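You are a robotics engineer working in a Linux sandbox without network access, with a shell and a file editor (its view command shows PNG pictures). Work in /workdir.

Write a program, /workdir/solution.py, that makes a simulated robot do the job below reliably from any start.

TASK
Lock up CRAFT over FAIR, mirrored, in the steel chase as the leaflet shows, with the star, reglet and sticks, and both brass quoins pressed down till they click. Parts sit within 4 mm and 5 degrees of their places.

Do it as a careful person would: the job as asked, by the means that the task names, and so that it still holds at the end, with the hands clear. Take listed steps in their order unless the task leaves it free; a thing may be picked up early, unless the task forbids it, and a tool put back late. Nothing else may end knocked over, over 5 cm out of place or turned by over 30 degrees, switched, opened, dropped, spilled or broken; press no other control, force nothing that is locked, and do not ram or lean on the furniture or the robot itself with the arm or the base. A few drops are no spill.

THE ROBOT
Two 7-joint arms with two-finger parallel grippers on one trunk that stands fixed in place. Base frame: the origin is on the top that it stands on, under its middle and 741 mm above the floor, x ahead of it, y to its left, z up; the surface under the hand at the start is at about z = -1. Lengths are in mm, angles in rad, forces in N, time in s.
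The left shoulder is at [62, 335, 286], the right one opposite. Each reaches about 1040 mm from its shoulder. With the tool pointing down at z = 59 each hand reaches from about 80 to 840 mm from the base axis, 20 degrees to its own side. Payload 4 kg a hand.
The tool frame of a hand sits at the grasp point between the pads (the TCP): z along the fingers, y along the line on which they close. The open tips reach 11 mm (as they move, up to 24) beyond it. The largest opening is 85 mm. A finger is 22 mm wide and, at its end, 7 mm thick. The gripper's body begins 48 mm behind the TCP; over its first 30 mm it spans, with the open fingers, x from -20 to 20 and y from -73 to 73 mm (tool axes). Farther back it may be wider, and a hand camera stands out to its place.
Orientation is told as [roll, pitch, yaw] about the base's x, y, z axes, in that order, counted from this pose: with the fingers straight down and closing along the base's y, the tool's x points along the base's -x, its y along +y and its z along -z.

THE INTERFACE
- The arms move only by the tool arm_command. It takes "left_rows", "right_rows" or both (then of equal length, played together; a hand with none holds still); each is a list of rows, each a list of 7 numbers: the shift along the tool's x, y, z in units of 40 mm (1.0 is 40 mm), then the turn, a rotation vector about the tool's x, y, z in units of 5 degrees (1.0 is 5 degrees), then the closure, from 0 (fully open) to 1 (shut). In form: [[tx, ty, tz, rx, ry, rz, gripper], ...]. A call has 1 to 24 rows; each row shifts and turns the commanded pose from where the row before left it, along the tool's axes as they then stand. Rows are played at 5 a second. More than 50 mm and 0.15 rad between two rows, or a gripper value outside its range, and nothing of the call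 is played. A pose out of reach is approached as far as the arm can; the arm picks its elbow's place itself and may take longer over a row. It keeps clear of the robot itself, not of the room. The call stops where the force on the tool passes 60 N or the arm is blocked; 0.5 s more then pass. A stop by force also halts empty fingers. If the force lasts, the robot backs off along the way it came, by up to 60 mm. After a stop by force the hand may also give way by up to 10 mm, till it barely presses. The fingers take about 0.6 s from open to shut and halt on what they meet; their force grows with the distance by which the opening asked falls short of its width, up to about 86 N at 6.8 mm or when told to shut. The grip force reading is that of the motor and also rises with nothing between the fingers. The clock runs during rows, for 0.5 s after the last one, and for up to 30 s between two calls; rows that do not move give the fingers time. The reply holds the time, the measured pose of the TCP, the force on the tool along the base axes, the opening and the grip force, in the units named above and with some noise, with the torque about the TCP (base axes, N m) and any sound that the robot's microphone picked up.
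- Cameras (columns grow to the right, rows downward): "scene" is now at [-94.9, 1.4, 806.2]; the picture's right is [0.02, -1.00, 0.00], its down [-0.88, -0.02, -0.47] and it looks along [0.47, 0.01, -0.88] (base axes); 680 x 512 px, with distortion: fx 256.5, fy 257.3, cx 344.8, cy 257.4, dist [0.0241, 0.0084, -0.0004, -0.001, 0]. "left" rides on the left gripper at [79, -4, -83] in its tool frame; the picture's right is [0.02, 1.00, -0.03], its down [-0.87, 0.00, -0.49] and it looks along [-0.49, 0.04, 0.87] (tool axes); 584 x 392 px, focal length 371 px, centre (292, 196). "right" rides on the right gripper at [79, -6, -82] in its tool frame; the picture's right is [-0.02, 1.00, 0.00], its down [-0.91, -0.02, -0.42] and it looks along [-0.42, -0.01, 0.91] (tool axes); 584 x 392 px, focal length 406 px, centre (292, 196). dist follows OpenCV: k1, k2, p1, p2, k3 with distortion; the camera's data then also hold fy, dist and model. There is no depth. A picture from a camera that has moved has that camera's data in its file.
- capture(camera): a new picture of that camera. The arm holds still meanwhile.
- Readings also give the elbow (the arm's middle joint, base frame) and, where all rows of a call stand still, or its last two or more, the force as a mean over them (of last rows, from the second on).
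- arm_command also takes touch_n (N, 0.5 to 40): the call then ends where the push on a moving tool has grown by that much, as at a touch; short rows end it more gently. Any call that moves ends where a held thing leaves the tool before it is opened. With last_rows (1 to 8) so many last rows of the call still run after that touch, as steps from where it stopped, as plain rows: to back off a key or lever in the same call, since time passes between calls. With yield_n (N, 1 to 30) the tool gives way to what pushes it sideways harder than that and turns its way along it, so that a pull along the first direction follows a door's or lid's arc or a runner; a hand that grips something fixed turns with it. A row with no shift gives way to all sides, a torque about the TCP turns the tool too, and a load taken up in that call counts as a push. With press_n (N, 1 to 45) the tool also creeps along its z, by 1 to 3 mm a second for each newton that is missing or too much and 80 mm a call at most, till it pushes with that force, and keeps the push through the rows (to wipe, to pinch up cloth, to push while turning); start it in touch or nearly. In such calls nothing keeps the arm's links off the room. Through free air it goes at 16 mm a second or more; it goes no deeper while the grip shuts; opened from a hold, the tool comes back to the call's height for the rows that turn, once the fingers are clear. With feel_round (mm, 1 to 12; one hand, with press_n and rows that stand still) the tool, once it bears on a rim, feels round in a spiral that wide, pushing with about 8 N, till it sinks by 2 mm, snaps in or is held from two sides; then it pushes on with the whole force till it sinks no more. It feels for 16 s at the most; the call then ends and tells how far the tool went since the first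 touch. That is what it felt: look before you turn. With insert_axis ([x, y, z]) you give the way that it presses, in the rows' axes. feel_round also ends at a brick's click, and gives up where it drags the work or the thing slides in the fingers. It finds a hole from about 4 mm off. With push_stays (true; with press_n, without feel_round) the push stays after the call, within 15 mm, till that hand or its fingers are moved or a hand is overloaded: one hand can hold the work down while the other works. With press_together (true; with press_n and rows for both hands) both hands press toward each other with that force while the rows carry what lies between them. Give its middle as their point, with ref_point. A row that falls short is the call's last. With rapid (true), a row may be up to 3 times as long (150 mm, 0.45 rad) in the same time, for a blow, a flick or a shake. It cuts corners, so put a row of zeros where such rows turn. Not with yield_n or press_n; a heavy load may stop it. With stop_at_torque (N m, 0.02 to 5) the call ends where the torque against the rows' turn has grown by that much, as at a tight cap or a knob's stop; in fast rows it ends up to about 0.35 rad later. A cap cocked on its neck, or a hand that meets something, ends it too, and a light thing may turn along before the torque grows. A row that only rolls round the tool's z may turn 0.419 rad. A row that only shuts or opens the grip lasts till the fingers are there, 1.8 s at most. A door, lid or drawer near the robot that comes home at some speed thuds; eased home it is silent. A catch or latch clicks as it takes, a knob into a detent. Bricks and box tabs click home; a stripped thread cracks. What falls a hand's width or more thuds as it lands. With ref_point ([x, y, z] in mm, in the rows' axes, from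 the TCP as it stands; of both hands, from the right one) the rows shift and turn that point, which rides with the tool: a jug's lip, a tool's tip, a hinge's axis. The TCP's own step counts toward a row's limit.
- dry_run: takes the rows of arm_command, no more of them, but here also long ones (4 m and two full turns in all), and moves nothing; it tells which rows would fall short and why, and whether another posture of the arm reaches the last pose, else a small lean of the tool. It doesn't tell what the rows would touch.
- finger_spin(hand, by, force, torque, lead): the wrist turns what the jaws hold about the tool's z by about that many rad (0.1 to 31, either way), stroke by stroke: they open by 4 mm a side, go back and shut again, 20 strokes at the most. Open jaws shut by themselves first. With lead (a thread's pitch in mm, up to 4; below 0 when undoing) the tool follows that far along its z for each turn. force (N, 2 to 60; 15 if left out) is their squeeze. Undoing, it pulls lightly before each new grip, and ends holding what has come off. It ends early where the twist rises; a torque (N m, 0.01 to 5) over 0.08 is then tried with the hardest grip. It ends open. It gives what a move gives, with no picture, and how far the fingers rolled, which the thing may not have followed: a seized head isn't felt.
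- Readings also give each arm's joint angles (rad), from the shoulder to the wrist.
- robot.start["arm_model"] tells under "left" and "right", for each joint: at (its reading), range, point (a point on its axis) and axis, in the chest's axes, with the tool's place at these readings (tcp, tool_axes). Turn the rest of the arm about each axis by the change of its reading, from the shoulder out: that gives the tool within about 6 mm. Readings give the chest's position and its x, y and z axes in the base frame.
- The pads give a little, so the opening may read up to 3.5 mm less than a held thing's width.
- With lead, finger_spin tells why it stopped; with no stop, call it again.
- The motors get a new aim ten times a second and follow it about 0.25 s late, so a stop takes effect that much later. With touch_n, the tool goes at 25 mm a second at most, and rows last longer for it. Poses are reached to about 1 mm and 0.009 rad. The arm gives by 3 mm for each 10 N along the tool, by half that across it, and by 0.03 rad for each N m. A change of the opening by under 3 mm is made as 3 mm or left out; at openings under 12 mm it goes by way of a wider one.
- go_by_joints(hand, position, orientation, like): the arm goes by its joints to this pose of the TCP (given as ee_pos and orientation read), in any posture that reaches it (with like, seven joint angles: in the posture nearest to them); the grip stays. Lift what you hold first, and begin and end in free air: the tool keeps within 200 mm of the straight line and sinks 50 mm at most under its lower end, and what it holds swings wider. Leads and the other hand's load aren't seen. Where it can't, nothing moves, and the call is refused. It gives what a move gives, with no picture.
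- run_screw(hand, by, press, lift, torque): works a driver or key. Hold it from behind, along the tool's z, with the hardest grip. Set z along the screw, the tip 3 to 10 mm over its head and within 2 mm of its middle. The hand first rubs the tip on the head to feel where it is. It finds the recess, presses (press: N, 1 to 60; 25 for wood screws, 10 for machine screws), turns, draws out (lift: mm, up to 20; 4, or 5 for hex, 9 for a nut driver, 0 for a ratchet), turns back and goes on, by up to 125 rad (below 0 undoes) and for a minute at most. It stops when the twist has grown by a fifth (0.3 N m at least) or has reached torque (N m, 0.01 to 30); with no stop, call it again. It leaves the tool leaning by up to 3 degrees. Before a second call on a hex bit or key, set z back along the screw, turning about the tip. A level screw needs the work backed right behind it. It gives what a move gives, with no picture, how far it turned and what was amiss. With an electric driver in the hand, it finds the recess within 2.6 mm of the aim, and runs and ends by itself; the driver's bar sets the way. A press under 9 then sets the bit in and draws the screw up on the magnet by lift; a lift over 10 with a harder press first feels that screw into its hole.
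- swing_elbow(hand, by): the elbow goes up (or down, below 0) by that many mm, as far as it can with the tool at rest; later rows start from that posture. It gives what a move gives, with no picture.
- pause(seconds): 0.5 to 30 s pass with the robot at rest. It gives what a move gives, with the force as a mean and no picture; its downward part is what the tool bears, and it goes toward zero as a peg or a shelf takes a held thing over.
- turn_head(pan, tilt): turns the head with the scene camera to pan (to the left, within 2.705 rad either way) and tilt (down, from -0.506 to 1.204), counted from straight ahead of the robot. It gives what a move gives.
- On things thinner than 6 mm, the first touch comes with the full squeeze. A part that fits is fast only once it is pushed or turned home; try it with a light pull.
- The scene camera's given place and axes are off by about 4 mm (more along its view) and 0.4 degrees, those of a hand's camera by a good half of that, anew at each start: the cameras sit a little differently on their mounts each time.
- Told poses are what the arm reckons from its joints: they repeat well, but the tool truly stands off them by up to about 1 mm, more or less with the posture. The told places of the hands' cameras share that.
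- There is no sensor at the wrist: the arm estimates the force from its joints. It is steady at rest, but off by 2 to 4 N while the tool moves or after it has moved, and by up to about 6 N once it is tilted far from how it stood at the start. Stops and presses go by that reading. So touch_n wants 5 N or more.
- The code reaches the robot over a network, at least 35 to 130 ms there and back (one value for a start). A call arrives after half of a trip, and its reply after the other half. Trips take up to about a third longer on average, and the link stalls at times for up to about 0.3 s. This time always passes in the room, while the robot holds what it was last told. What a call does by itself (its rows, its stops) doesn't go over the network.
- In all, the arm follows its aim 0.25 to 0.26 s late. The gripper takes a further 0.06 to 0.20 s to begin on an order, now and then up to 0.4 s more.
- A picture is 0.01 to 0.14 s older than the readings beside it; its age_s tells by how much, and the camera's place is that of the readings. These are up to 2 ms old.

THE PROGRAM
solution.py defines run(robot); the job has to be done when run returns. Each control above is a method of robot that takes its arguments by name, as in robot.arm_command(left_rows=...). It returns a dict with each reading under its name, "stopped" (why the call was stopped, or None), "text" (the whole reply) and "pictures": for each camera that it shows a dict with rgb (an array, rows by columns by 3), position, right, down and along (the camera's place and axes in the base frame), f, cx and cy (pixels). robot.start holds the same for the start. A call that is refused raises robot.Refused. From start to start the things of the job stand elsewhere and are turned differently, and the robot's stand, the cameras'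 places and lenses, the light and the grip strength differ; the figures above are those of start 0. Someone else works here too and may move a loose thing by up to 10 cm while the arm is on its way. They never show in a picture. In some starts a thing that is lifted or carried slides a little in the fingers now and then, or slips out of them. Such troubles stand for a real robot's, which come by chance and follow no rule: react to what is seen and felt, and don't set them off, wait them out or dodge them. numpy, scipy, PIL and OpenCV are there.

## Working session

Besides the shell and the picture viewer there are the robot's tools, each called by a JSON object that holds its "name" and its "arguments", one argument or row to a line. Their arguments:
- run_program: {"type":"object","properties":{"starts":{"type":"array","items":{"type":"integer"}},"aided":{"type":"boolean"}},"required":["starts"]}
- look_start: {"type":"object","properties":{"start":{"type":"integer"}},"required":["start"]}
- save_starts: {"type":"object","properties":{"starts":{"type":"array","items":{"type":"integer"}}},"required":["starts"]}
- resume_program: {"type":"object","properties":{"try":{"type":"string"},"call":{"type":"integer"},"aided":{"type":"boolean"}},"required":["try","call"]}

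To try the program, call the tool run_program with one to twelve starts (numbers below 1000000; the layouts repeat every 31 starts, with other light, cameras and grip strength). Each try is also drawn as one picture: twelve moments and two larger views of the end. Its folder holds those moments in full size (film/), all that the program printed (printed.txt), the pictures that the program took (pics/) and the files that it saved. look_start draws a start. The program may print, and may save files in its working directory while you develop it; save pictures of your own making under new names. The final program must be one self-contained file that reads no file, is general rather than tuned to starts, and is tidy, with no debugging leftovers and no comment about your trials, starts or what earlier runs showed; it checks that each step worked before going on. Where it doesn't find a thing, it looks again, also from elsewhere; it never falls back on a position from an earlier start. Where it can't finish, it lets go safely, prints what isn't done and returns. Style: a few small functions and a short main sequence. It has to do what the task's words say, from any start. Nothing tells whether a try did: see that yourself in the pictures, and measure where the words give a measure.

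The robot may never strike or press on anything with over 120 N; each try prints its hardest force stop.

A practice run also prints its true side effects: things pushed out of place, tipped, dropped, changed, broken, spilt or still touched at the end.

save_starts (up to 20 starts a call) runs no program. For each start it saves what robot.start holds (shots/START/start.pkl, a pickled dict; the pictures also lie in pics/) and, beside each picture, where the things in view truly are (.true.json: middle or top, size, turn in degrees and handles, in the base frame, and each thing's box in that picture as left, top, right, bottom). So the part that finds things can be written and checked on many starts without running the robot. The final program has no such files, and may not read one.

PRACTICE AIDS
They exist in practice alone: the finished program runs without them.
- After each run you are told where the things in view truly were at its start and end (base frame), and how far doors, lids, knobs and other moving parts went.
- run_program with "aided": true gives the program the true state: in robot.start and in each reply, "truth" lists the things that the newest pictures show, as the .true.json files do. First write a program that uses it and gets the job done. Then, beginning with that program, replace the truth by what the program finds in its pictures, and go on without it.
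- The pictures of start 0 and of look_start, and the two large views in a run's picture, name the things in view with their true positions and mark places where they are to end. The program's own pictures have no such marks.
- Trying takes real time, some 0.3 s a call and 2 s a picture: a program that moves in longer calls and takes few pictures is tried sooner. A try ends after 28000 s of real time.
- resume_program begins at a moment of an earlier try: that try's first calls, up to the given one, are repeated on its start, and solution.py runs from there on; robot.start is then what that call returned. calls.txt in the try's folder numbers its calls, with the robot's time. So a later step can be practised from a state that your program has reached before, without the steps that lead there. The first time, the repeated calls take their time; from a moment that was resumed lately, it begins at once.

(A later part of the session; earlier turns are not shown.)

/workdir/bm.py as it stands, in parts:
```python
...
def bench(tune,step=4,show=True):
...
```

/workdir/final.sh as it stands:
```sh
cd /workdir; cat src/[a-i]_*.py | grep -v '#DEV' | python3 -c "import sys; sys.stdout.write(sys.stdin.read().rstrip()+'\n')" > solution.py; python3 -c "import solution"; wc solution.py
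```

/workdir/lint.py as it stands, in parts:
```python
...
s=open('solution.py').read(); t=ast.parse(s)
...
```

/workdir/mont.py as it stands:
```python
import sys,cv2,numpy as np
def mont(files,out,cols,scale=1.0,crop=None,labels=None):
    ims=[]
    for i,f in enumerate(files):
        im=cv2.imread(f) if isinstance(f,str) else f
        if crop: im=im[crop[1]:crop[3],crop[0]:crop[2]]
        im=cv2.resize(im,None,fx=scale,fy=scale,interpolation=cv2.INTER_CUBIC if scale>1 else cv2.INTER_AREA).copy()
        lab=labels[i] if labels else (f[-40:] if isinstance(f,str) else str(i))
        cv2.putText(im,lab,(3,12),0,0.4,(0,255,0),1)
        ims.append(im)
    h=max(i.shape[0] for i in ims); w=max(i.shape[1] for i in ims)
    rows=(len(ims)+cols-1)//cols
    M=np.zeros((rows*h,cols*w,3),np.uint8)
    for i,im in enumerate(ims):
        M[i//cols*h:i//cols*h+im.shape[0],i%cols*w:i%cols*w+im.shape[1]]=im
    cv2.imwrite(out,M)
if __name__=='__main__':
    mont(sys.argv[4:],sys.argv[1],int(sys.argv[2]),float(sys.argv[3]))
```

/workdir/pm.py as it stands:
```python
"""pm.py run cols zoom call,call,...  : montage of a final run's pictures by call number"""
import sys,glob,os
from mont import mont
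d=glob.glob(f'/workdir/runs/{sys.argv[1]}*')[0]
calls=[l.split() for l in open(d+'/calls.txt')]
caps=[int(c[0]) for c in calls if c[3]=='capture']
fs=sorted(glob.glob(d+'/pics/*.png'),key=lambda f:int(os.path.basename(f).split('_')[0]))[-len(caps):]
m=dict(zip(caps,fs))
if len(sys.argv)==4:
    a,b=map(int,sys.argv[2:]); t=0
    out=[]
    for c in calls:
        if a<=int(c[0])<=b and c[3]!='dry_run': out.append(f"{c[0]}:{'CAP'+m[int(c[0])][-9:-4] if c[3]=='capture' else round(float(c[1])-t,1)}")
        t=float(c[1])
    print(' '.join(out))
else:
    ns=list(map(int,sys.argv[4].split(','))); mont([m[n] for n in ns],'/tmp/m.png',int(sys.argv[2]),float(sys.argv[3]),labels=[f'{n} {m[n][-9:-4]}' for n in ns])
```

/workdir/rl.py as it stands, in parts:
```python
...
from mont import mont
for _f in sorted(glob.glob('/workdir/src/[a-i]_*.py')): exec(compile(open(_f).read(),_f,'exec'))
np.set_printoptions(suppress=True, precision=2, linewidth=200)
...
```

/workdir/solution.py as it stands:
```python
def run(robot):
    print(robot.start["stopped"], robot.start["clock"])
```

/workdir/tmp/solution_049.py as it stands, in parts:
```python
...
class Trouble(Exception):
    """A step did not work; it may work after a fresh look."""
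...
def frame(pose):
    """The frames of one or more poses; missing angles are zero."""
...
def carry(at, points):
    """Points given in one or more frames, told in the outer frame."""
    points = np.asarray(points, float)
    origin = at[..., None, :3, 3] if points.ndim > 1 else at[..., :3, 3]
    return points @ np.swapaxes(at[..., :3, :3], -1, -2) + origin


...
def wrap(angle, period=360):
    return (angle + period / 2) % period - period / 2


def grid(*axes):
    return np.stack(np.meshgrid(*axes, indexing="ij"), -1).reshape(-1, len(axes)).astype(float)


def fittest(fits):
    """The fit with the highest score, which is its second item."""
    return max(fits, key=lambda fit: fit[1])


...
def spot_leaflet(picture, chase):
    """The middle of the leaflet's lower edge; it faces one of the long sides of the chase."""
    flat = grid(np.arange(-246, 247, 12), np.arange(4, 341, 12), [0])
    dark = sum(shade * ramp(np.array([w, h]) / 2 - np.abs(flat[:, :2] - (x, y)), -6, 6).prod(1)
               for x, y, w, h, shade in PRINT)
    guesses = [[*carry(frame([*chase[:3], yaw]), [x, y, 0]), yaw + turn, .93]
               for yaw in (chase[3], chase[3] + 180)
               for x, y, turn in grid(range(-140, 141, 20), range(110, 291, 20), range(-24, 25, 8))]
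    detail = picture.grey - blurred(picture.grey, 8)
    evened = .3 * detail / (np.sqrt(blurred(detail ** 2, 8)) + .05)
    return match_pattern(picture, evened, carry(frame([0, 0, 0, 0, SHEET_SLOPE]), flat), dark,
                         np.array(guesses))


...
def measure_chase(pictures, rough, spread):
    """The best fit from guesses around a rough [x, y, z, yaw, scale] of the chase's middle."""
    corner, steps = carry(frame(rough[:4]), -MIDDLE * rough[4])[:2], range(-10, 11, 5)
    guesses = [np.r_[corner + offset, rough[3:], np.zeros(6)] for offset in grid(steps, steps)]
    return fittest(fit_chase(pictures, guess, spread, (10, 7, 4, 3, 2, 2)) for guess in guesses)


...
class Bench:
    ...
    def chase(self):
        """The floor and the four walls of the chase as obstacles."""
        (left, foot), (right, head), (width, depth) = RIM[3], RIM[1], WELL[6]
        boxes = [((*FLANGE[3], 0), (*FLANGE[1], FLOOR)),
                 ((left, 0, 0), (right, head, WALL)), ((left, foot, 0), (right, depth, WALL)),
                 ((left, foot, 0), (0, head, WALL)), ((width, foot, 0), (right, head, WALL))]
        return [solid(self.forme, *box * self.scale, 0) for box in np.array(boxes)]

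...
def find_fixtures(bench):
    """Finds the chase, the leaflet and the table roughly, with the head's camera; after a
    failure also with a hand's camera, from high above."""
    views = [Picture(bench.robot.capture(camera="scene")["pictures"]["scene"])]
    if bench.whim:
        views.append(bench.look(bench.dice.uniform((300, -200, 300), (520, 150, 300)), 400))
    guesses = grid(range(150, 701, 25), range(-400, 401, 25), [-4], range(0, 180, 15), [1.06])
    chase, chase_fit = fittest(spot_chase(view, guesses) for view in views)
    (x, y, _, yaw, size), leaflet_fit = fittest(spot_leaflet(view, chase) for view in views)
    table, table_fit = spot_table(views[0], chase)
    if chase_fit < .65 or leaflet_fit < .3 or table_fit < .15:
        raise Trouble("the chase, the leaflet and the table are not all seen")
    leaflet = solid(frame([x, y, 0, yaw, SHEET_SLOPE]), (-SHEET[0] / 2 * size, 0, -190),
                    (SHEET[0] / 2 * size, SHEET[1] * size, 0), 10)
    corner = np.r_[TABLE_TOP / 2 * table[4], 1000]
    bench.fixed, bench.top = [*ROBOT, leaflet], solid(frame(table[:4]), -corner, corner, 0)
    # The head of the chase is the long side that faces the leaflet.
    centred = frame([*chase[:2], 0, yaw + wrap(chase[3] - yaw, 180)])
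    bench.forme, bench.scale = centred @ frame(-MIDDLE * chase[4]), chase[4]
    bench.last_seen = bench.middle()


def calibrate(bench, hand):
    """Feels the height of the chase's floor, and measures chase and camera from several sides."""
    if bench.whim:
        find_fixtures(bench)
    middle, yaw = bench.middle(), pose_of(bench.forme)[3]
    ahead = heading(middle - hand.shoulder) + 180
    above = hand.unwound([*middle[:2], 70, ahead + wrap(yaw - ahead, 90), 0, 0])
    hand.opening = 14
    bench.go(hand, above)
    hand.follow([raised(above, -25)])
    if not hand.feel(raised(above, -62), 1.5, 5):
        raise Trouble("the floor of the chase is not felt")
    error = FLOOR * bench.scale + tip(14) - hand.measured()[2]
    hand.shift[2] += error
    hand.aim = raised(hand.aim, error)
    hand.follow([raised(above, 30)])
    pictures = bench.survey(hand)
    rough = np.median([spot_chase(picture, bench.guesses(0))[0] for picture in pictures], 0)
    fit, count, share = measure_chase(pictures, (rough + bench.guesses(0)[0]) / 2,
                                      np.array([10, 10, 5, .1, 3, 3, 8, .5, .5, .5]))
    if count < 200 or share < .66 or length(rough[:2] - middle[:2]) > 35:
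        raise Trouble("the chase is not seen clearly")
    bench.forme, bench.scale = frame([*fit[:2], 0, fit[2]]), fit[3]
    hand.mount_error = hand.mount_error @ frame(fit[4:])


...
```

```bash
cd /workdir && printf 'def run(robot):\n    print(robot.start["text"])\n    robot.capture(camera="right")\n' > solution.py; sed -n '/^def grips_on/,/^def free_spots/p;/^def take/,/^def pick_out/p' src/h_grip.py; python3 pm.py 049_start447 3 0.9 275,279,284,323,344,360
```

```text
def grips_on(bench, part, variants, gape=GAPE):
    """The free grips on a part among variants of (shift along the fingers' width, depth of
    the tips under the top of its body, skew, pitch)."""
    at, size, found = frame(part.pose), np.array(SIZES[part.kind]) * bench.scale, []
    up = np.abs(at[2, :3]).argmax()
    for hand, axis, sign in itertools.product(bench.hands, range(3), (-1, 1)):
        low, high = bounds(part.kind)[[0, -1], axis] * bench.scale
        width, solids = high - low, bench.solids(hand, part)
        if axis == up or width > 70:
            continue
        y, z, top = at[:3, axis] * sign, at[:3, up] * np.sign(at[2, up]), np.eye(4)
        middle = at[:3, 3] + y * sign * (low + high) / 2
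        top[:3] = np.c_[np.cross(y, z), y, z, middle + z * size[up] / 2]
        usable = variants[np.abs(variants[:, 0]) <= max(7, size[3 - axis - up] / 2 - 12)]
        tips = frame(np.insert(usable * (1, -1, 1, 1), (1, 3), 0, 1))
        poses = hand.unwound(pose_of(top @ tips @ frame([0, 0, tip(width)])))
        tight = np.maximum(*(crowding(hand, poses, width + more, solids, min(1, gape / GAPE))
                             for more in (0, gape)))
        costs = effort(hand, poses) + np.abs(usable) @ (.03, -.25, .15, 0) + 2 + tight
        found += [Grip(hand, part, pose, width, np.linalg.inv(at) @ frame(pose), cost, gape)
                  for pose, cost in zip(poses, costs) if cost < np.inf]
    return found


def slanting_grips(bench, part):
    """Grips from many directions; fingers that come askew open wider and turn the part."""
    shifts = (0, -50, 50) if part.kind in SPACERS else (0, -2.5, 2.5)
    skews = (0, -25, 25, -45, 45) if part.kind in SPACERS else (0, -25, 25)
    bites = [bite for bite in part.pose[2] + (4, 0, -2.5, -5) if bite > 2]
    return [grip for skew in skews for grip in grips_on(
        bench, part, grid(shifts, bites, [skew], range(-60, 61, 15)), GAPE + 1.3 * abs(skew))]


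def free_spots(bench, part, rest):
def take(bench, grip, leeway):
    """Closes a hand on a part, and checks that it is between the fingers."""
    hand = grip.hand
    hand.opening = min(85, grip.width + grip.gape)
    bench.go(hand, withdrawn(grip.pose, 45))
    print('   take', hand.name, grip.pose.round(1), hand.reading("wrist_force")) #DEV
    if hand.feel(grip.pose, 6, 8):
        print('   MET', (hand.measured() - grip.pose)[:3], hand.reading("wrist_force")); hand.capture() #DEV
        raise Trouble(f"the fingers met something at the {grip.part.kind}")
    hand.set_opening(grip.width - SQUEEZE)
    print('   gap', hand.reading("finger_gap"), round(grip.width, 1), hand.reading("grip_force"), hand.reading("wrist_force"), (hand.measured() - hand.aim)[:3]) #DEV
    if abs(hand.reading("finger_gap") - grip.width) > leeway:
        hand.set_opening(grip.width + grip.gape)
        raise Trouble(f"the {grip.part.kind} is not between the fingers")
    hand.grip, grip.width = grip, min(grip.width, hand.reading("finger_gap") + 1)
    bench.loose = [part for part in bench.loose if part is not grip.part]


def let_go(hand, gape):
    width, hand.grip = hand.grip.width, None
    hand.set_opening(width + gape)
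    hand.follow(divide([hand.aim, withdrawn(hand.aim, 45)], 15))


def carry_to(bench, grip, target):
    """Lifts a held part clear and brings it to a frame."""
    hand = grip.hand
    lowest = carry(frame(hand.aim), grip.balls()[:, :3])[:, 2].min()
    hand.follow(divide([hand.aim, raised(hand.aim, max(0, 48 - lowest))], 15))
    bench.go(hand, grip.pose_for(target))


def lay_down(bench, grip, spot):
    carry_to(bench, grip, frame([0, 0, 35]) @ spot)
    grip.hand.feel(grip.pose_for(spot), 5, 7)
    bench.loose.append(replace(grip.part, pose=pose_of(spot)))
    bench.last_seen = spot[:3, 3]
    let_go(grip.hand, 8)


def put_aside(bench, grip):
    """Lays a held part on a free spot, on the face that is now its lowest."""
    def tilt(rest):
        return length(frame([0, 0, 0, 0, *rest])[2, :3] - held[2, :3])

    held = frame(grip.hand.aim) @ np.linalg.inv(grip.hold)
    rest = min((UPRIGHT, ON_SIDE, ON_END, FACE_DOWN), key=tilt)
    spots, costs = free_spots(bench, grip.part, rest)
    lay_down(bench, grip, spots[np.argmin(costs + delivery_costs(bench, grip, spots))])


def pick_out(bench, part):
```

{"name": "resume_program", "arguments": {
  "try": "049_start447",
  "call": 350
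}}

```text
start 447: the program ran to its end; ended at 656 s after 1 calls; force stops 1, the hardest at 60 N; side effects: none; picture: runs/053_start447/film.png
truly, at the start (base frame, mm): letter c type block middle [134.0, -26.0, 11.0], turned 1.0 degrees; letter r type block middle [426.0, 235.0, 11.0], turned -43.0 degrees; letter a type block middle [245.0, 323.0, 11.0], turned -70.0 degrees; letter f type block middle [373.0, -113.0, 11.0], turned -118.0 degrees; letter t type block middle [98.0, -173.0, 11.0], turned 11.0 degrees; letter f type block middle [333.0, -159.0, 11.0], turned 69.0 degrees; letter a type block middle [480.0, -198.0, 11.0], turned -46.0 degrees; letter i type block middle [433.0, -297.0, 11.0], turned -13.0 degrees; letter r type block middle [168.0, 363.0, 11.0], turned -1.0 degrees; star type block middle [146.0, 285.0, 11.0], turned -156.0 degrees; thin red reglet middle [353.0, 533.0, 7.0], turned 151.0 degrees; short spacing stick middle [237.0, -244.0, 7.0], turned 137.0 degrees; long spacing stick middle [444.0, 93.0, 7.0], turned -76.0 degrees; short quoin middle [413.0, 323.0, 7.0], turned -102.0 degrees; long quoin middle [388.0, 440.0, 7.0], turned -151.0 degrees; poster leaflet middle [596.0, 142.0, 141.0], turned -84.0 degrees
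truly, at the end (base frame, mm): letter c type block middle [348.0, 64.0, 15.0], turned -84.0 degrees; letter r type block middle [344.0, 94.0, 15.0], turned -84.0 degrees; letter a type block middle [341.0, 127.0, 15.0], turned -84.0 degrees; letter f type block middle [337.0, 156.0, 15.0], turned -84.0 degrees; letter t type block middle [334.0, 183.0, 15.0], turned -84.0 degrees; letter f type block middle [333.0, -159.0, 11.0], turned 69.0 degrees; letter r type block middle [357.0, 336.0, 11.0], turned 2.0 degrees; star type block middle [285.0, 170.0, 15.0], turned -83.0 degrees; thin red reglet middle [317.0, 120.0, 11.0], turned 96.0 degrees; short spacing stick middle [237.0, -244.0, 7.0], turned 137.0 degrees; long spacing stick middle [444.0, 93.0, 7.0], turned -76.0 degrees; short quoin middle [413.0, 323.0, 7.0], turned -102.0 degrees; long quoin middle [388.0, 440.0, 7.0], turned -151.0 degrees; letter o type block middle [408.0, 379.0, 10.0], turned -91.0 degrees; steel chase middle [305.0, 106.0, 9.0], turned -84.0 degrees; poster leaflet middle [596.0, 142.0, 141.0], turned -84.0 degrees
clock: 656.0
left_ee_pos: [330.7, 540.5, 338.3]
left_orientation: [0.003, 0.0, -2.479]
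left_wrist_force: [-1.2, -1.0, -0.6]
left_mean force: [-1.26, -1.06, -0.61]
left_torque: [0.05, -0.32, 0.12]
left_finger_gap: 48.8
left_grip_force: 0.0
left_joint angles: [-0.602, 0.079, 0.072, 1.676, -0.01, 1.388, 0.014]
left_elbow: [85.0, 352.9, 704.9]
right_ee_pos: [274.8, 286.9, 32.2]
right_orientation: [-0.002, 0.002, -0.003]
right_wrist_force: [-0.8, 0.2, 2.7]
right_mean force: [-0.61, 0.2, 2.69]
right_torque: [0.07, -0.18, -0.13]
right_finger_gap: 31.9
right_grip_force: 0.0
right_joint angles: [0.93, 1.253, -0.918, 0.923, 0.899, 1.299, 1.489]
right_elbow: [303.9, -15.1, 422.1]
right joints allow a turn about the tool's z of: [5.236, -1.571]
chest position: [-0.1, 0.1, 285.9]
chest axes: [[1.0, 0.0, 0.0], [0.0, 1.0, 0.0], [0.0, 0.0, 1.0]]
head pan, tilt: [0.0, 1.0]
stops so far: 1, the hardest at 60 N
```

View /tmp/m.png

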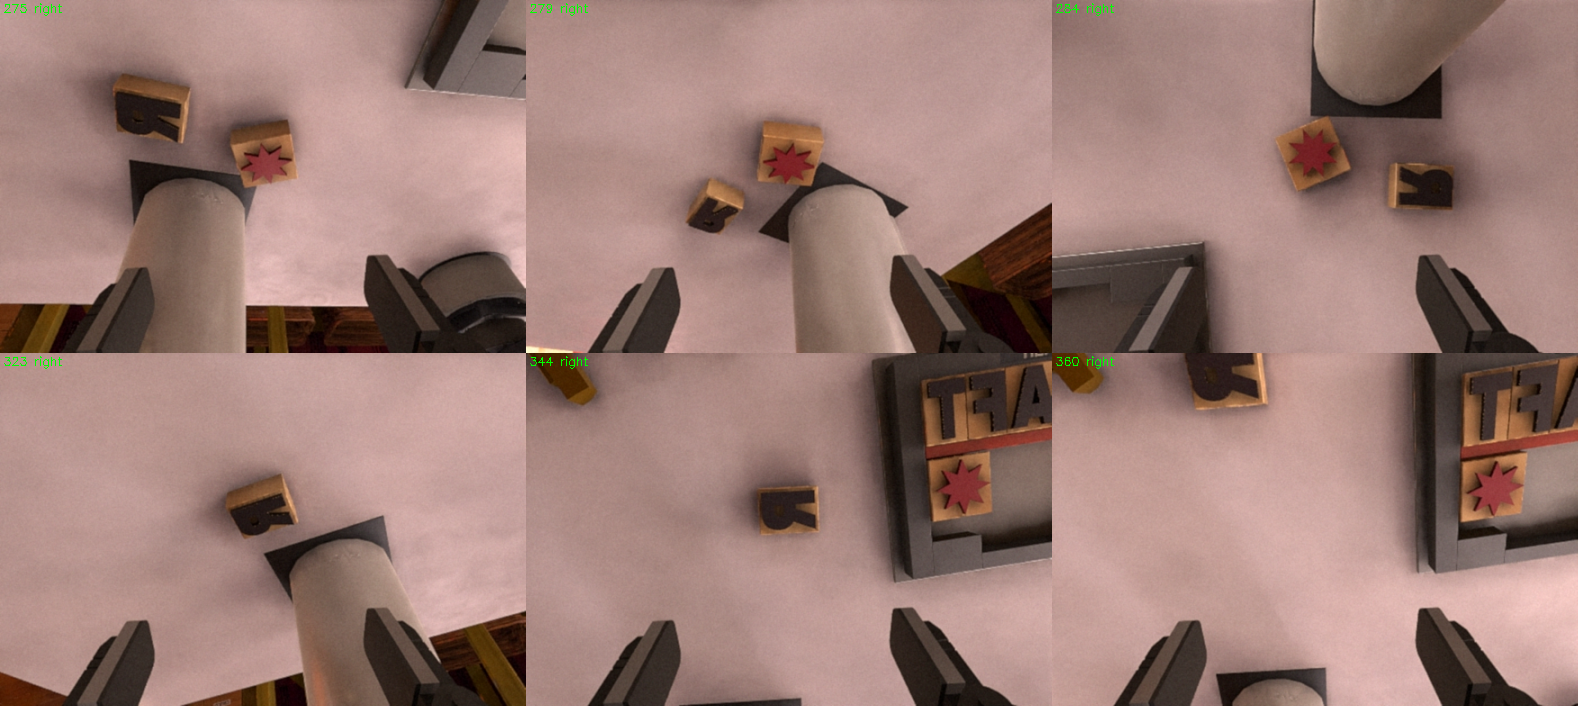

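```bash
cd /workdir && printf 'def run(robot):\n    s = robot.start\n    print(s["stopped"], [s[k] for k in s if "ee_pos" in k or "wrist_force" in k or "gap" in k or "elbow" in k])\n' > solution.py; cat tmp/t73.txt
```

```text
048_start453 left [383.     0.87 263.     0.71]
048_start453 right [315.     0.82 189.     0.65]
048_start2 left [289.     0.86 174.     0.75]
048_start2 right [379.     0.86 240.     0.75]
044_start429 left [376.     0.86 243.     0.81]
044_start429 right [337.     0.88 168.     0.73]
044_start432 left [351.     0.87 240.     0.81]
044_start432 right [300.     0.79 148.     0.61]
044_start433 left [293.     0.83 194.     0.79]
044_start433 right [333.     0.87 188.     0.79]
044_start435 left [327.     0.94 234.     0.83]
044_start435 right [357.     0.9  194.     0.66]
044_start440 left [387.     0.94 217.     0.75]
044_start440 right [395.     0.94 248.     0.79]
044_start451 left [332.     0.85 240.     0.81]
044_start451 right [362.     0.85 235.     0.76]
049_start437 left [338.     0.8  211.     0.76]
049_start437 right [300.     0.81 188.     0.78]
049_start439 left [360.     0.89 239.     0.84]
049_start439 right [351.     0.84 211.     0.76]
049_start441 left [324.     0.84 224.     0.81]
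049_start441 right [394.     0.9  246.     0.75]
049_start442 left [328.     0.85 209.     0.77]
049_start442 right [375.     0.89 224.     0.76]
049_start444 left [292.     0.86 233.     0.85]
049_start444 right [355.     0.89 210.     0.7 ]
049_start445 left [348.     0.83 248.     0.79]
049_start445 right [365.     0.94 190.     0.7 ]
049_start447 left [367.     0.87 263.     0.8 ]
049_start447 right [324.     0.87 181.     0.65]
049_start449 left [285.     0.77 211.     0.81]
049_start449 right [315.     0.87 184.     0.74]
049_start454 left [331.     0.86 211.     0.84]
049_start454 right [348.     0.9  204.     0.78]
049_start456 left [392.     0.88 247.     0.74]
```

{"name": "resume_program", "arguments": {
  "try": "049_start447",
  "call": 268
}}

```text
start 447: the program ran to its end; ended at 495 s after 0 calls; force stops 1, the hardest at 60 N; side effects: none; picture: runs/054_start447/film.png
truly, at the start (base frame, mm): letter c type block middle [134.0, -26.0, 11.0], turned 1.0 degrees; letter r type block middle [426.0, 235.0, 11.0], turned -43.0 degrees; letter a type block middle [245.0, 323.0, 11.0], turned -70.0 degrees; letter f type block middle [373.0, -113.0, 11.0], turned -118.0 degrees; letter t type block middle [98.0, -173.0, 11.0], turned 11.0 degrees; letter f type block middle [333.0, -159.0, 11.0], turned 69.0 degrees; letter a type block middle [480.0, -198.0, 11.0], turned -46.0 degrees; letter i type block middle [433.0, -297.0, 11.0], turned -13.0 degrees; letter r type block middle [168.0, 363.0, 11.0], turned -1.0 degrees; star type block middle [146.0, 285.0, 11.0], turned -156.0 degrees; thin red reglet middle [353.0, 533.0, 7.0], turned 151.0 degrees; short spacing stick middle [237.0, -244.0, 7.0], turned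 137.0 degrees; long spacing stick middle [444.0, 93.0, 7.0], turned -76.0 degrees; short quoin middle [413.0, 323.0, 7.0], turned -102.0 degrees; long quoin middle [388.0, 440.0, 7.0], turned -151.0 degrees; poster leaflet middle [596.0, 142.0, 141.0], turned -84.0 degrees
truly, at the end (base frame, mm): letter c type block middle [348.0, 64.0, 15.0], turned -84.0 degrees; letter r type block middle [344.0, 94.0, 15.0], turned -84.0 degrees; letter a type block middle [341.0, 126.0, 15.0], turned -84.0 degrees; letter f type block middle [337.0, 156.0, 15.0], turned -84.0 degrees; letter t type block middle [334.0, 182.0, 15.0], turned -84.0 degrees; letter f type block middle [333.0, -159.0, 11.0], turned 69.0 degrees; letter a type block middle [480.0, -198.0, 11.0], turned -46.0 degrees; letter i type block middle [433.0, -297.0, 11.0], turned -13.0 degrees; letter r type block middle [168.0, 363.0, 11.0], turned -1.0 degrees; star type block middle [146.0, 285.0, 11.0], turned -156.0 degrees; thin red reglet middle [317.0, 118.0, 11.0], turned 96.0 degrees; short spacing stick middle [237.0, -244.0, 7.0], turned 137.0 degrees; long spacing stick middle [444.0, 93.0, 7.0], turned -76.0 degrees; short quoin middle [413.0, 323.0, 7.0], turned -102.0 degrees; long quoin middle [388.0, 440.0, 7.0], turned -151.0 degrees; letter o type block middle [408.0, 379.0, 10.0], turned -91.0 degrees
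None [[330.5, 540.4, 337.5], [-1.1, -1.8, 0.3], 85.1, [104.0, 330.9, 703.9], [328.8, -539.8, 339.6], [-0.3, -0.2, 0.1], 85.1, [84.9, -350.1, 705.1]]
```

{"name": "resume_program", "arguments": {
  "try": "049_start447",
  "call": 158
}}

```text
start 447: the program ran to its end; ended at 328 s after 0 calls; force stops 1, the hardest at 60 N; side effects: none; picture: runs/055_start447/film.png
truly, at the start (base frame, mm): letter c type block middle [134.0, -26.0, 11.0], turned 1.0 degrees; letter r type block middle [426.0, 235.0, 11.0], turned -43.0 degrees; letter a type block middle [245.0, 323.0, 11.0], turned -70.0 degrees; letter f type block middle [373.0, -113.0, 11.0], turned -118.0 degrees; letter t type block middle [98.0, -173.0, 11.0], turned 11.0 degrees; letter f type block middle [333.0, -159.0, 11.0], turned 69.0 degrees; letter a type block middle [480.0, -198.0, 11.0], turned -46.0 degrees; letter i type block middle [433.0, -297.0, 11.0], turned -13.0 degrees; letter r type block middle [168.0, 363.0, 11.0], turned -1.0 degrees; star type block middle [146.0, 285.0, 11.0], turned -156.0 degrees; thin red reglet middle [353.0, 533.0, 7.0], turned 151.0 degrees; short spacing stick middle [237.0, -244.0, 7.0], turned 137.0 degrees; long spacing stick middle [444.0, 93.0, 7.0], turned -76.0 degrees; short quoin middle [413.0, 323.0, 7.0], turned -102.0 degrees; long quoin middle [388.0, 440.0, 7.0], turned -151.0 degrees; poster leaflet middle [596.0, 142.0, 141.0], turned -84.0 degrees
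truly, at the end (base frame, mm): letter c type block middle [134.0, -26.0, 11.0], turned 1.0 degrees; letter r type block middle [426.0, 235.0, 11.0], turned -43.0 degrees; letter a type block middle [245.0, 323.0, 11.0], turned -70.0 degrees; letter f type block middle [336.0, 155.0, 15.0], turned -83.0 degrees; letter t type block middle [332.0, 181.0, 15.0], turned -83.0 degrees; letter f type block middle [333.0, -159.0, 11.0], turned 69.0 degrees; letter a type block middle [480.0, -198.0, 11.0], turned -46.0 degrees; letter i type block middle [433.0, -297.0, 11.0], turned -13.0 degrees; letter r type block middle [168.0, 363.0, 11.0], turned -1.0 degrees; star type block middle [146.0, 285.0, 11.0], turned -156.0 degrees; thin red reglet middle [353.0, 533.0, 7.0], turned 151.0 degrees; short spacing stick middle [237.0, -244.0, 7.0], turned 137.0 degrees; long spacing stick middle [444.0, 93.0, 7.0], turned -76.0 degrees; short quoin middle [413.0, 323.0, 7.0], turned -102.0 degrees; long quoin middle [388.0, 440.0, 7.0], turned -151.0 degrees; steel chase middle [305.0, 104.0, 9.0], turned -83.0 degrees
None [[288.4, 147.8, 176.8], [-0.5, 3.1, 0.6], 85.1, [100.0, 360.2, 704.0], [330.8, -539.8, 339.7], [-1.3, 0.7, -0.6], 85.1, [82.9, -356.1, 705.1]]
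```

```bash
cd /workdir && tail -6 tmp/t73.txt; python3 pm.py 049_start447 4 0.7 116,125,135,139,148,158,176,186,232,239,248,262
```

```text
049_start456 left [392.     0.88 247.     0.74]
049_start456 right [334.     0.83 166.     0.66]
049_start458 left [390.     0.94 255.     0.83]
049_start458 right [386.     0.97 194.     0.75]
049_start462 left [340.     0.89 226.     0.78]
049_start462 right [389.     0.9  223.     0.74]
```

View /tmp/m.png

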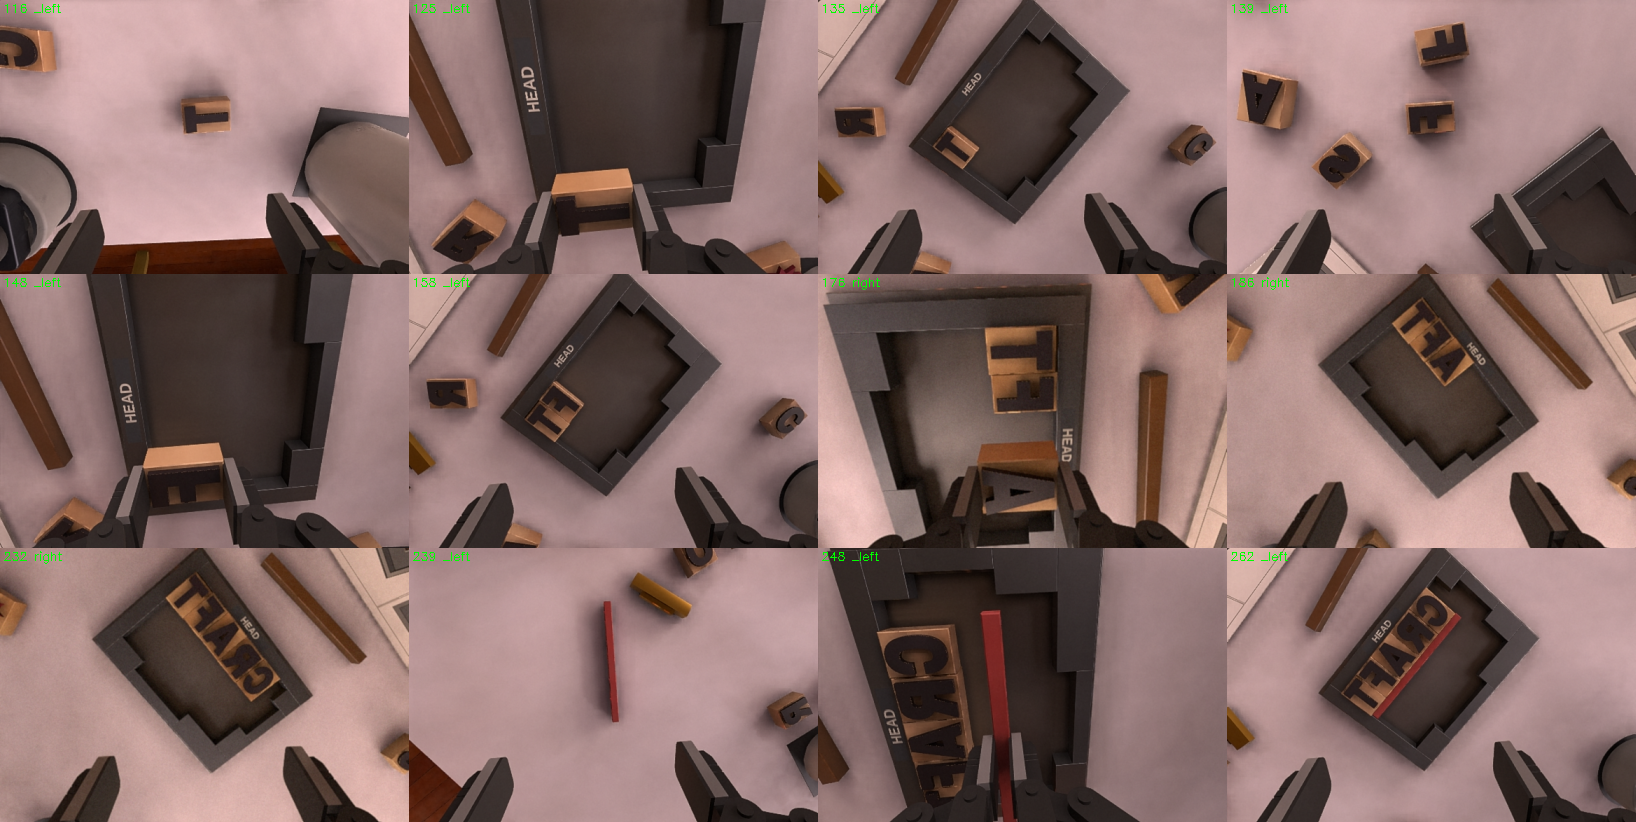

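{"name": "resume_program", "arguments": {
  "try": "049_start447",
  "call": 122
}}

```text
start 447: the program ran to its end; ended at 282 s after 0 calls; force stops 0; side effects: fm t0 is still touched; picture: runs/056_start447/film.png
truly, at the start (base frame, mm): letter c type block middle [134.0, -26.0, 11.0], turned 1.0 degrees; letter r type block middle [426.0, 235.0, 11.0], turned -43.0 degrees; letter a type block middle [245.0, 323.0, 11.0], turned -70.0 degrees; letter f type block middle [373.0, -113.0, 11.0], turned -118.0 degrees; letter t type block middle [98.0, -173.0, 11.0], turned 11.0 degrees; letter f type block middle [333.0, -159.0, 11.0], turned 69.0 degrees; letter a type block middle [480.0, -198.0, 11.0], turned -46.0 degrees; letter i type block middle [433.0, -297.0, 11.0], turned -13.0 degrees; letter r type block middle [168.0, 363.0, 11.0], turned -1.0 degrees; star type block middle [146.0, 285.0, 11.0], turned -156.0 degrees; thin red reglet middle [353.0, 533.0, 7.0], turned 151.0 degrees; short spacing stick middle [237.0, -244.0, 7.0], turned 137.0 degrees; long spacing stick middle [444.0, 93.0, 7.0], turned -76.0 degrees; short quoin middle [413.0, 323.0, 7.0], turned -102.0 degrees; long quoin middle [388.0, 440.0, 7.0], turned -151.0 degrees; poster leaflet middle [596.0, 142.0, 141.0], turned -84.0 degrees
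truly, at the end (base frame, mm): letter c type block middle [134.0, -26.0, 11.0], turned 1.0 degrees; letter r type block middle [426.0, 235.0, 11.0], turned -43.0 degrees; letter a type block middle [245.0, 323.0, 11.0], turned -70.0 degrees; letter f type block middle [373.0, -113.0, 11.0], turned -118.0 degrees; letter t type block middle [97.0, -172.0, 55.0], turned 12.0 degrees; letter f type block middle [333.0, -159.0, 11.0], turned 69.0 degrees; letter a type block middle [480.0, -198.0, 11.0], turned -46.0 degrees; letter i type block middle [433.0, -297.0, 11.0], turned -13.0 degrees; letter r type block middle [168.0, 363.0, 11.0], turned -1.0 degrees; star type block middle [146.0, 285.0, 11.0], turned -156.0 degrees; thin red reglet middle [353.0, 533.0, 7.0], turned 151.0 degrees; short spacing stick middle [237.0, -244.0, 7.0], turned 137.0 degrees; long spacing stick middle [444.0, 93.0, 7.0], turned -76.0 degrees; short quoin middle [413.0, 323.0, 7.0], turned -102.0 degrees; long quoin middle [388.0, 440.0, 7.0], turned -151.0 degrees; steel chase middle [305.0, 104.0, 9.0], turned -84.0 degrees
None [[96.7, -171.2, 75.8], [0.0, 2.0, -1.7], 41.2, [152.0, 57.2, 592.9], [330.6, -540.0, 339.5], [-1.5, 0.7, -0.7], 85.1, [82.9, -356.0, 705.1]]
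```

{"name": "resume_program", "arguments": {
  "try": "049_start447",
  "call": 131
}}

```text
start 447: the program ran to its end; ended at 296 s after 0 calls; force stops 1, the hardest at 60 N; side effects: the hand isn't clear of fm t0; picture: runs/057_start447/film.png
truly, at the start (base frame, mm): letter c type block middle [134.0, -26.0, 11.0], turned 1.0 degrees; letter r type block middle [426.0, 235.0, 11.0], turned -43.0 degrees; letter a type block middle [245.0, 323.0, 11.0], turned -70.0 degrees; letter f type block middle [373.0, -113.0, 11.0], turned -118.0 degrees; letter t type block middle [98.0, -173.0, 11.0], turned 11.0 degrees; letter f type block middle [333.0, -159.0, 11.0], turned 69.0 degrees; letter a type block middle [480.0, -198.0, 11.0], turned -46.0 degrees; letter i type block middle [433.0, -297.0, 11.0], turned -13.0 degrees; letter r type block middle [168.0, 363.0, 11.0], turned -1.0 degrees; star type block middle [146.0, 285.0, 11.0], turned -156.0 degrees; thin red reglet middle [353.0, 533.0, 7.0], turned 151.0 degrees; short spacing stick middle [237.0, -244.0, 7.0], turned 137.0 degrees; long spacing stick middle [444.0, 93.0, 7.0], turned -76.0 degrees; short quoin middle [413.0, 323.0, 7.0], turned -102.0 degrees; long quoin middle [388.0, 440.0, 7.0], turned -151.0 degrees; poster leaflet middle [596.0, 142.0, 141.0], turned -84.0 degrees
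truly, at the end (base frame, mm): letter c type block middle [134.0, -26.0, 11.0], turned 1.0 degrees; letter a type block middle [245.0, 323.0, 11.0], turned -70.0 degrees; letter f type block middle [373.0, -113.0, 11.0], turned -118.0 degrees; letter t type block middle [333.0, 180.0, 15.0], turned -84.0 degrees; letter f type block middle [333.0, -159.0, 11.0], turned 69.0 degrees; letter a type block middle [480.0, -198.0, 11.0], turned -46.0 degrees; letter i type block middle [433.0, -297.0, 11.0], turned -13.0 degrees; letter r type block middle [168.0, 363.0, 11.0], turned -1.0 degrees; star type block middle [146.0, 285.0, 11.0], turned -156.0 degrees; thin red reglet middle [353.0, 533.0, 7.0], turned 151.0 degrees; short spacing stick middle [237.0, -244.0, 7.0], turned 137.0 degrees; long spacing stick middle [444.0, 93.0, 7.0], turned -76.0 degrees; short quoin middle [413.0, 323.0, 7.0], turned -102.0 degrees; long quoin middle [388.0, 440.0, 7.0], turned -151.0 degrees; steel chase middle [305.0, 104.0, 9.0], turned -83.0 degrees; letter o type block middle [408.0, 379.0, 10.0], turned -91.0 degrees
None [[333.0, 182.0, 41.2], [-1.7, 1.6, 1.1], 43.5, [324.0, 354.9, 612.9], [330.6, -539.7, 339.6], [-1.5, 0.9, -0.8], 85.1, [82.9, -356.1, 705.1]]
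```

{"name": "resume_program", "arguments": {
  "try": "049_start447",
  "call": 145
}}

```text
start 447: the program ran to its end; ended at 312 s after 0 calls; force stops 0; side effects: fm f0 is still touched; picture: runs/058_start447/film.png
truly, at the start (base frame, mm): letter c type block middle [134.0, -26.0, 11.0], turned 1.0 degrees; letter r type block middle [426.0, 235.0, 11.0], turned -43.0 degrees; letter a type block middle [245.0, 323.0, 11.0], turned -70.0 degrees; letter f type block middle [373.0, -113.0, 11.0], turned -118.0 degrees; letter t type block middle [98.0, -173.0, 11.0], turned 11.0 degrees; letter f type block middle [333.0, -159.0, 11.0], turned 69.0 degrees; letter a type block middle [480.0, -198.0, 11.0], turned -46.0 degrees; letter i type block middle [433.0, -297.0, 11.0], turned -13.0 degrees; letter r type block middle [168.0, 363.0, 11.0], turned -1.0 degrees; star type block middle [146.0, 285.0, 11.0], turned -156.0 degrees; thin red reglet middle [353.0, 533.0, 7.0], turned 151.0 degrees; short spacing stick middle [237.0, -244.0, 7.0], turned 137.0 degrees; long spacing stick middle [444.0, 93.0, 7.0], turned -76.0 degrees; short quoin middle [413.0, 323.0, 7.0], turned -102.0 degrees; long quoin middle [388.0, 440.0, 7.0], turned -151.0 degrees; poster leaflet middle [596.0, 142.0, 141.0], turned -84.0 degrees
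truly, at the end (base frame, mm): letter c type block middle [134.0, -26.0, 11.0], turned 1.0 degrees; letter r type block middle [426.0, 235.0, 11.0], turned -43.0 degrees; letter a type block middle [245.0, 323.0, 11.0], turned -70.0 degrees; letter f type block middle [373.0, -113.0, 56.0], turned -118.0 degrees; letter t type block middle [333.0, 180.0, 15.0], turned -84.0 degrees; letter f type block middle [333.0, -159.0, 11.0], turned 69.0 degrees; letter a type block middle [480.0, -198.0, 11.0], turned -46.0 degrees; letter i type block middle [433.0, -297.0, 11.0], turned -13.0 degrees; letter r type block middle [168.0, 363.0, 11.0], turned -1.0 degrees; star type block middle [146.0, 285.0, 11.0], turned -156.0 degrees; short spacing stick middle [237.0, -244.0, 7.0], turned 137.0 degrees; long spacing stick middle [444.0, 93.0, 7.0], turned -76.0 degrees; short quoin middle [413.0, 323.0, 7.0], turned -102.0 degrees; long quoin middle [388.0, 440.0, 7.0], turned -151.0 degrees; letter s type block middle [459.0, -122.0, 10.0], turned -79.0 degrees; steel chase middle [305.0, 104.0, 9.0], turned -83.0 degrees
None [[373.3, -111.3, 77.7], [-1.2, 0.8, 0.5], 40.9, [377.0, 176.2, 514.9], [330.7, -540.0, 339.6], [-1.5, 0.7, -0.5], 85.1, [82.9, -356.0, 705.1]]
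```

{"name": "resume_program", "arguments": {
  "try": "049_start447",
  "call": 129
}}

```text
start 447: the program ran to its end; ended at 293 s after 0 calls; force stops 0; side effects: fm t0 is still touched; picture: runs/059_start447/film.png
truly, at the start (base frame, mm): letter c type block middle [134.0, -26.0, 11.0], turned 1.0 degrees; letter r type block middle [426.0, 235.0, 11.0], turned -43.0 degrees; letter a type block middle [245.0, 323.0, 11.0], turned -70.0 degrees; letter f type block middle [373.0, -113.0, 11.0], turned -118.0 degrees; letter t type block middle [98.0, -173.0, 11.0], turned 11.0 degrees; letter f type block middle [333.0, -159.0, 11.0], turned 69.0 degrees; letter a type block middle [480.0, -198.0, 11.0], turned -46.0 degrees; letter i type block middle [433.0, -297.0, 11.0], turned -13.0 degrees; letter r type block middle [168.0, 363.0, 11.0], turned -1.0 degrees; star type block middle [146.0, 285.0, 11.0], turned -156.0 degrees; thin red reglet middle [353.0, 533.0, 7.0], turned 151.0 degrees; short spacing stick middle [237.0, -244.0, 7.0], turned 137.0 degrees; long spacing stick middle [444.0, 93.0, 7.0], turned -76.0 degrees; short quoin middle [413.0, 323.0, 7.0], turned -102.0 degrees; long quoin middle [388.0, 440.0, 7.0], turned -151.0 degrees; poster leaflet middle [596.0, 142.0, 141.0], turned -84.0 degrees
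truly, at the end (base frame, mm): letter c type block middle [134.0, -26.0, 11.0], turned 1.0 degrees; letter a type block middle [245.0, 323.0, 11.0], turned -70.0 degrees; letter f type block middle [373.0, -113.0, 11.0], turned -118.0 degrees; letter t type block middle [334.0, 181.0, 21.0], turned -83.0 degrees; letter f type block middle [333.0, -159.0, 11.0], turned 69.0 degrees; letter a type block middle [480.0, -198.0, 11.0], turned -46.0 degrees; letter i type block middle [433.0, -297.0, 11.0], turned -13.0 degrees; letter r type block middle [168.0, 363.0, 11.0], turned -1.0 degrees; star type block middle [146.0, 285.0, 11.0], turned -156.0 degrees; thin red reglet middle [353.0, 533.0, 7.0], turned 151.0 degrees; short spacing stick middle [237.0, -244.0, 7.0], turned 137.0 degrees; long spacing stick middle [444.0, 93.0, 7.0], turned -76.0 degrees; short quoin middle [413.0, 323.0, 7.0], turned -102.0 degrees; long quoin middle [388.0, 440.0, 7.0], turned -151.0 degrees; steel chase middle [305.0, 104.0, 9.0], turned -83.0 degrees; letter o type block middle [408.0, 379.0, 10.0], turned -91.0 degrees
None [[333.9, 182.7, 41.2], [-2.1, -1.1, 4.9], 41.2, [323.0, 356.2, 612.9], [330.7, -540.0, 339.5], [-1.6, 0.8, -0.7], 85.1, [82.9, -356.0, 705.1]]
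```

{"name": "resume_program", "arguments": {
  "try": "049_start447",
  "call": 130
}}

```text
start 447: the program ran to its end; ended at 294 s after 0 calls; force stops 1, the hardest at 60 N; side effects: fm t0 is still touched; picture: runs/060_start447/film.png
truly, at the start (base frame, mm): letter c type block middle [134.0, -26.0, 11.0], turned 1.0 degrees; letter r type block middle [426.0, 235.0, 11.0], turned -43.0 degrees; letter a type block middle [245.0, 323.0, 11.0], turned -70.0 degrees; letter f type block middle [373.0, -113.0, 11.0], turned -118.0 degrees; letter t type block middle [98.0, -173.0, 11.0], turned 11.0 degrees; letter f type block middle [333.0, -159.0, 11.0], turned 69.0 degrees; letter a type block middle [480.0, -198.0, 11.0], turned -46.0 degrees; letter i type block middle [433.0, -297.0, 11.0], turned -13.0 degrees; letter r type block middle [168.0, 363.0, 11.0], turned -1.0 degrees; star type block middle [146.0, 285.0, 11.0], turned -156.0 degrees; thin red reglet middle [353.0, 533.0, 7.0], turned 151.0 degrees; short spacing stick middle [237.0, -244.0, 7.0], turned 137.0 degrees; long spacing stick middle [444.0, 93.0, 7.0], turned -76.0 degrees; short quoin middle [413.0, 323.0, 7.0], turned -102.0 degrees; long quoin middle [388.0, 440.0, 7.0], turned -151.0 degrees; poster leaflet middle [596.0, 142.0, 141.0], turned -84.0 degrees
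truly, at the end (base frame, mm): letter c type block middle [134.0, -26.0, 11.0], turned 1.0 degrees; letter r type block middle [426.0, 235.0, 11.0], turned -43.0 degrees; letter a type block middle [245.0, 323.0, 11.0], turned -70.0 degrees; letter f type block middle [373.0, -113.0, 11.0], turned -118.0 degrees; letter t type block middle [333.0, 181.0, 21.0], turned -83.0 degrees; letter f type block middle [333.0, -159.0, 11.0], turned 69.0 degrees; letter a type block middle [480.0, -198.0, 11.0], turned -46.0 degrees; letter i type block middle [433.0, -297.0, 11.0], turned -13.0 degrees; letter r type block middle [168.0, 363.0, 11.0], turned -1.0 degrees; star type block middle [146.0, 285.0, 11.0], turned -156.0 degrees; thin red reglet middle [353.0, 533.0, 7.0], turned 151.0 degrees; short spacing stick middle [237.0, -244.0, 7.0], turned 137.0 degrees; long spacing stick middle [444.0, 93.0, 7.0], turned -76.0 degrees; short quoin middle [413.0, 323.0, 7.0], turned -102.0 degrees; long quoin middle [388.0, 440.0, 7.0], turned -151.0 degrees; steel chase middle [305.0, 104.0, 9.0], turned -83.0 degrees
stopped in row 2 (left hand): the force on the tool passed its limit at 60 N (the readings are from after the stop); the commanded pose is now the measured one [[332.9, 182.3, 41.4], [-1.5, 1.1, 1.5], 41.2, [323.0, 355.2, 612.9], [330.6, -540.1, 339.5], [-1.6, 0.9, -0.7], 85.1, [82.9, -356.0, 705.1]]
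```

```bash
cd /workdir && cat ed.py && python3 - <<'EOF'
import glob
def rep(old,new):
    hits=[f for f in glob.glob('/workdir/src/[a-i]_*.py') if old in open(f).read()]
    assert len(hits)==1,(hits,old); s=open(hits[0]).read(); assert s.count(old)==1
    open(hits[0],'w').write(s.replace(old,new))
rep('''    guesses = [[*carry(frame([*chase[:3], yaw]), [x, y, 0]), yaw + turn, .93]
               for yaw in (chase[3], chase[3] + 180)
               for x, y, turn in grid(range(-140, 141, 20), range(110, 291, 20), range(-24, 25, 8))]
''','''    places = grid(range(-150, 151, 20), range(115, 286, 15), range(-21, 22, 7), (.87, .94, 1.01))
    guesses = [[*carry(frame([*chase[:3], yaw]), [x, y, 0]), yaw + turn, size]
               for yaw in (chase[3], chase[3] + 180) for x, y, turn, size in places]
''')
rep('''    if chase_fit < .65 or leaflet_fit < .3 or table_fit < .15:''',
    '''    if chase_fit < .65 or leaflet_fit < (.3 if bench.whim else .42) or table_fit < .15:''')
rep('''    fit, count, share = measure_chase(pictures, (rough + bench.guesses(0)[0]) / 2,
                                      np.array([10, 10, 5, .1, 3, 3, 8, .5, .5, .5]))
''','''    either_way = (rough + bench.guesses(0)) / 2 + grid([0], [0], [0], (0, 180), [0])
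    spread = np.array([10, 10, 5, .1, 3, 3, 8, .5, .5, .5])
    fit, count, share = fittest(measure_chase(pictures, guess, spread) for guess in either_way)
''')
rep('''        raise Trouble("the chase is not seen clearly")
''','''        raise Trouble("the chase is not seen clearly")
    if abs(wrap(fit[2] - yaw)) > 90:
        raise Trouble("the leaflet is not found at the head of the chase")
''')
EOF
sh final.sh && python3 lint.py && diff tmp/solution_049.py solution.py; python3 t71.py
```

```text
def sub(f,a,b):
    f=f if '/' in f else 'src/'+f
    s=open(f).read(); assert s.count(a)==1,(f,a,s.count(a)); open(f,'w').write(s.replace(a,b))
 1698 11327 83086 solution.py
attrs never read set()
long [] triple blank False
['            print(f"A step has failed: {trouble}.")', '        print("The forme is locked up: both quoins have clicked.")', '        print(f"Not done, since {trouble}. Not in place: {missing}.")']
[(22, 'set_in'), (23, '__init__'), (23, 'find_parts'), (23, 'search'), (24, 'fit_chase'), (25, 'locate'), (27, 'calibrate'), (32, 'route')]
231,233c231,233
<     guesses = [[*carry(frame([*chase[:3], yaw]), [x, y, 0]), yaw + turn, .93]
<                for yaw in (chase[3], chase[3] + 180)
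<                for x, y, turn in grid(range(-140, 141, 20), range(110, 291, 20), range(-24, 25, 8))]
---
>     places = grid(range(-150, 151, 20), range(115, 286, 15), range(-21, 22, 7), (.87, .94, 1.01))
>     guesses = [[*carry(frame([*chase[:3], yaw]), [x, y, 0]), yaw + turn, size]
>                for yaw in (chase[3], chase[3] + 180) for x, y, turn, size in places]
1150c1150
<     if chase_fit < .65 or leaflet_fit < .3 or table_fit < .15:
---
>     if chase_fit < .65 or leaflet_fit < (.3 if bench.whim else .42) or table_fit < .15:
1180,1181c1180,1182
<     fit, count, share = measure_chase(pictures, (rough + bench.guesses(0)[0]) / 2,
<                                       np.array([10, 10, 5, .1, 3, 3, 8, .5, .5, .5]))
---
>     either_way = (rough + bench.guesses(0)) / 2 + grid([0], [0], [0], (0, 180), [0])
>     spread = np.array([10, 10, 5, .1, 3, 3, 8, .5, .5, .5])
>     fit, count, share = fittest(measure_chase(pictures, guess, spread) for guess in either_way)
1183a1185,1186
>     if abs(wrap(fit[2] - yaw)) > 90:
>         raise Trouble("the leaflet is not found at the head of the chase")
124 [[  0.41   0.45   0.5    0.53   0.58   0.63]
 [  0.     1.83   4.16   6.86  17.31 157.9 ]
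 [  0.85   0.88   0.89   0.93   1.     1.01]]
start2/pics/014_scene.png 2 [522.34  19.32  -4.   267.     0.88] 0.42 158 [ 541.19 -137.46   -4.    -81.5     0.95]
[-111.99  175.33   -5.      0.87  435.11] [ 42.3  217.42  10.25   1.01 552.94]
```

{"name": "run_program", "arguments": {
  "starts": [447]
}}

```text
start 447: the program ran to its end; ended at 979 s after 565 calls; force stops 0; side effects: none; picture: runs/061_start447/film.png
truly, at the start (base frame, mm): letter c type block middle [134.0, -26.0, 11.0], turned 1.0 degrees; letter r type block middle [426.0, 235.0, 11.0], turned -43.0 degrees; letter a type block middle [245.0, 323.0, 11.0], turned -70.0 degrees; letter f type block middle [373.0, -113.0, 11.0], turned -118.0 degrees; letter t type block middle [98.0, -173.0, 11.0], turned 11.0 degrees; letter f type block middle [333.0, -159.0, 11.0], turned 69.0 degrees; letter a type block middle [480.0, -198.0, 11.0], turned -46.0 degrees; letter i type block middle [433.0, -297.0, 11.0], turned -13.0 degrees; letter r type block middle [168.0, 363.0, 11.0], turned -1.0 degrees; star type block middle [146.0, 285.0, 11.0], turned -156.0 degrees; thin red reglet middle [353.0, 533.0, 7.0], turned 151.0 degrees; short spacing stick middle [237.0, -244.0, 7.0], turned 137.0 degrees; long spacing stick middle [444.0, 93.0, 7.0], turned -76.0 degrees; short quoin middle [413.0, 323.0, 7.0], turned -102.0 degrees; long quoin middle [388.0, 440.0, 7.0], turned -151.0 degrees; poster leaflet middle [596.0, 142.0, 141.0], turned -84.0 degrees
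truly, at the end (base frame, mm): letter c type block middle [346.0, 66.0, 15.0], turned -85.0 degrees; letter r type block middle [343.0, 96.0, 15.0], turned -85.0 degrees; letter a type block middle [340.0, 129.0, 15.0], turned -85.0 degrees; letter f type block middle [337.0, 158.0, 15.0], turned -85.0 degrees; letter t type block middle [335.0, 184.0, 15.0], turned -85.0 degrees; letter f type block middle [297.0, 60.0, 15.0], turned -85.0 degrees; letter a type block middle [294.0, 90.0, 15.0], turned -85.0 degrees; letter i type block middle [292.0, 114.0, 15.0], turned 95.0 degrees; letter r type block middle [290.0, 137.0, 15.0], turned -85.0 degrees; star type block middle [286.0, 173.0, 15.0], turned -85.0 degrees; thin red reglet middle [316.0, 122.0, 11.0], turned 95.0 degrees; short spacing stick middle [323.0, 42.0, 11.0], turned -173.0 degrees; long spacing stick middle [264.0, 110.0, 11.0], turned -85.0 degrees; short quoin middle [324.0, 27.0, 14.0], turned -84.0 degrees; long quoin middle [249.0, 115.0, 14.0], turned 95.0 degrees; letter o type block middle [408.0, 379.0, 10.0], turned -91.0 degrees
The forme is locked up: both quoins have clicked.
```

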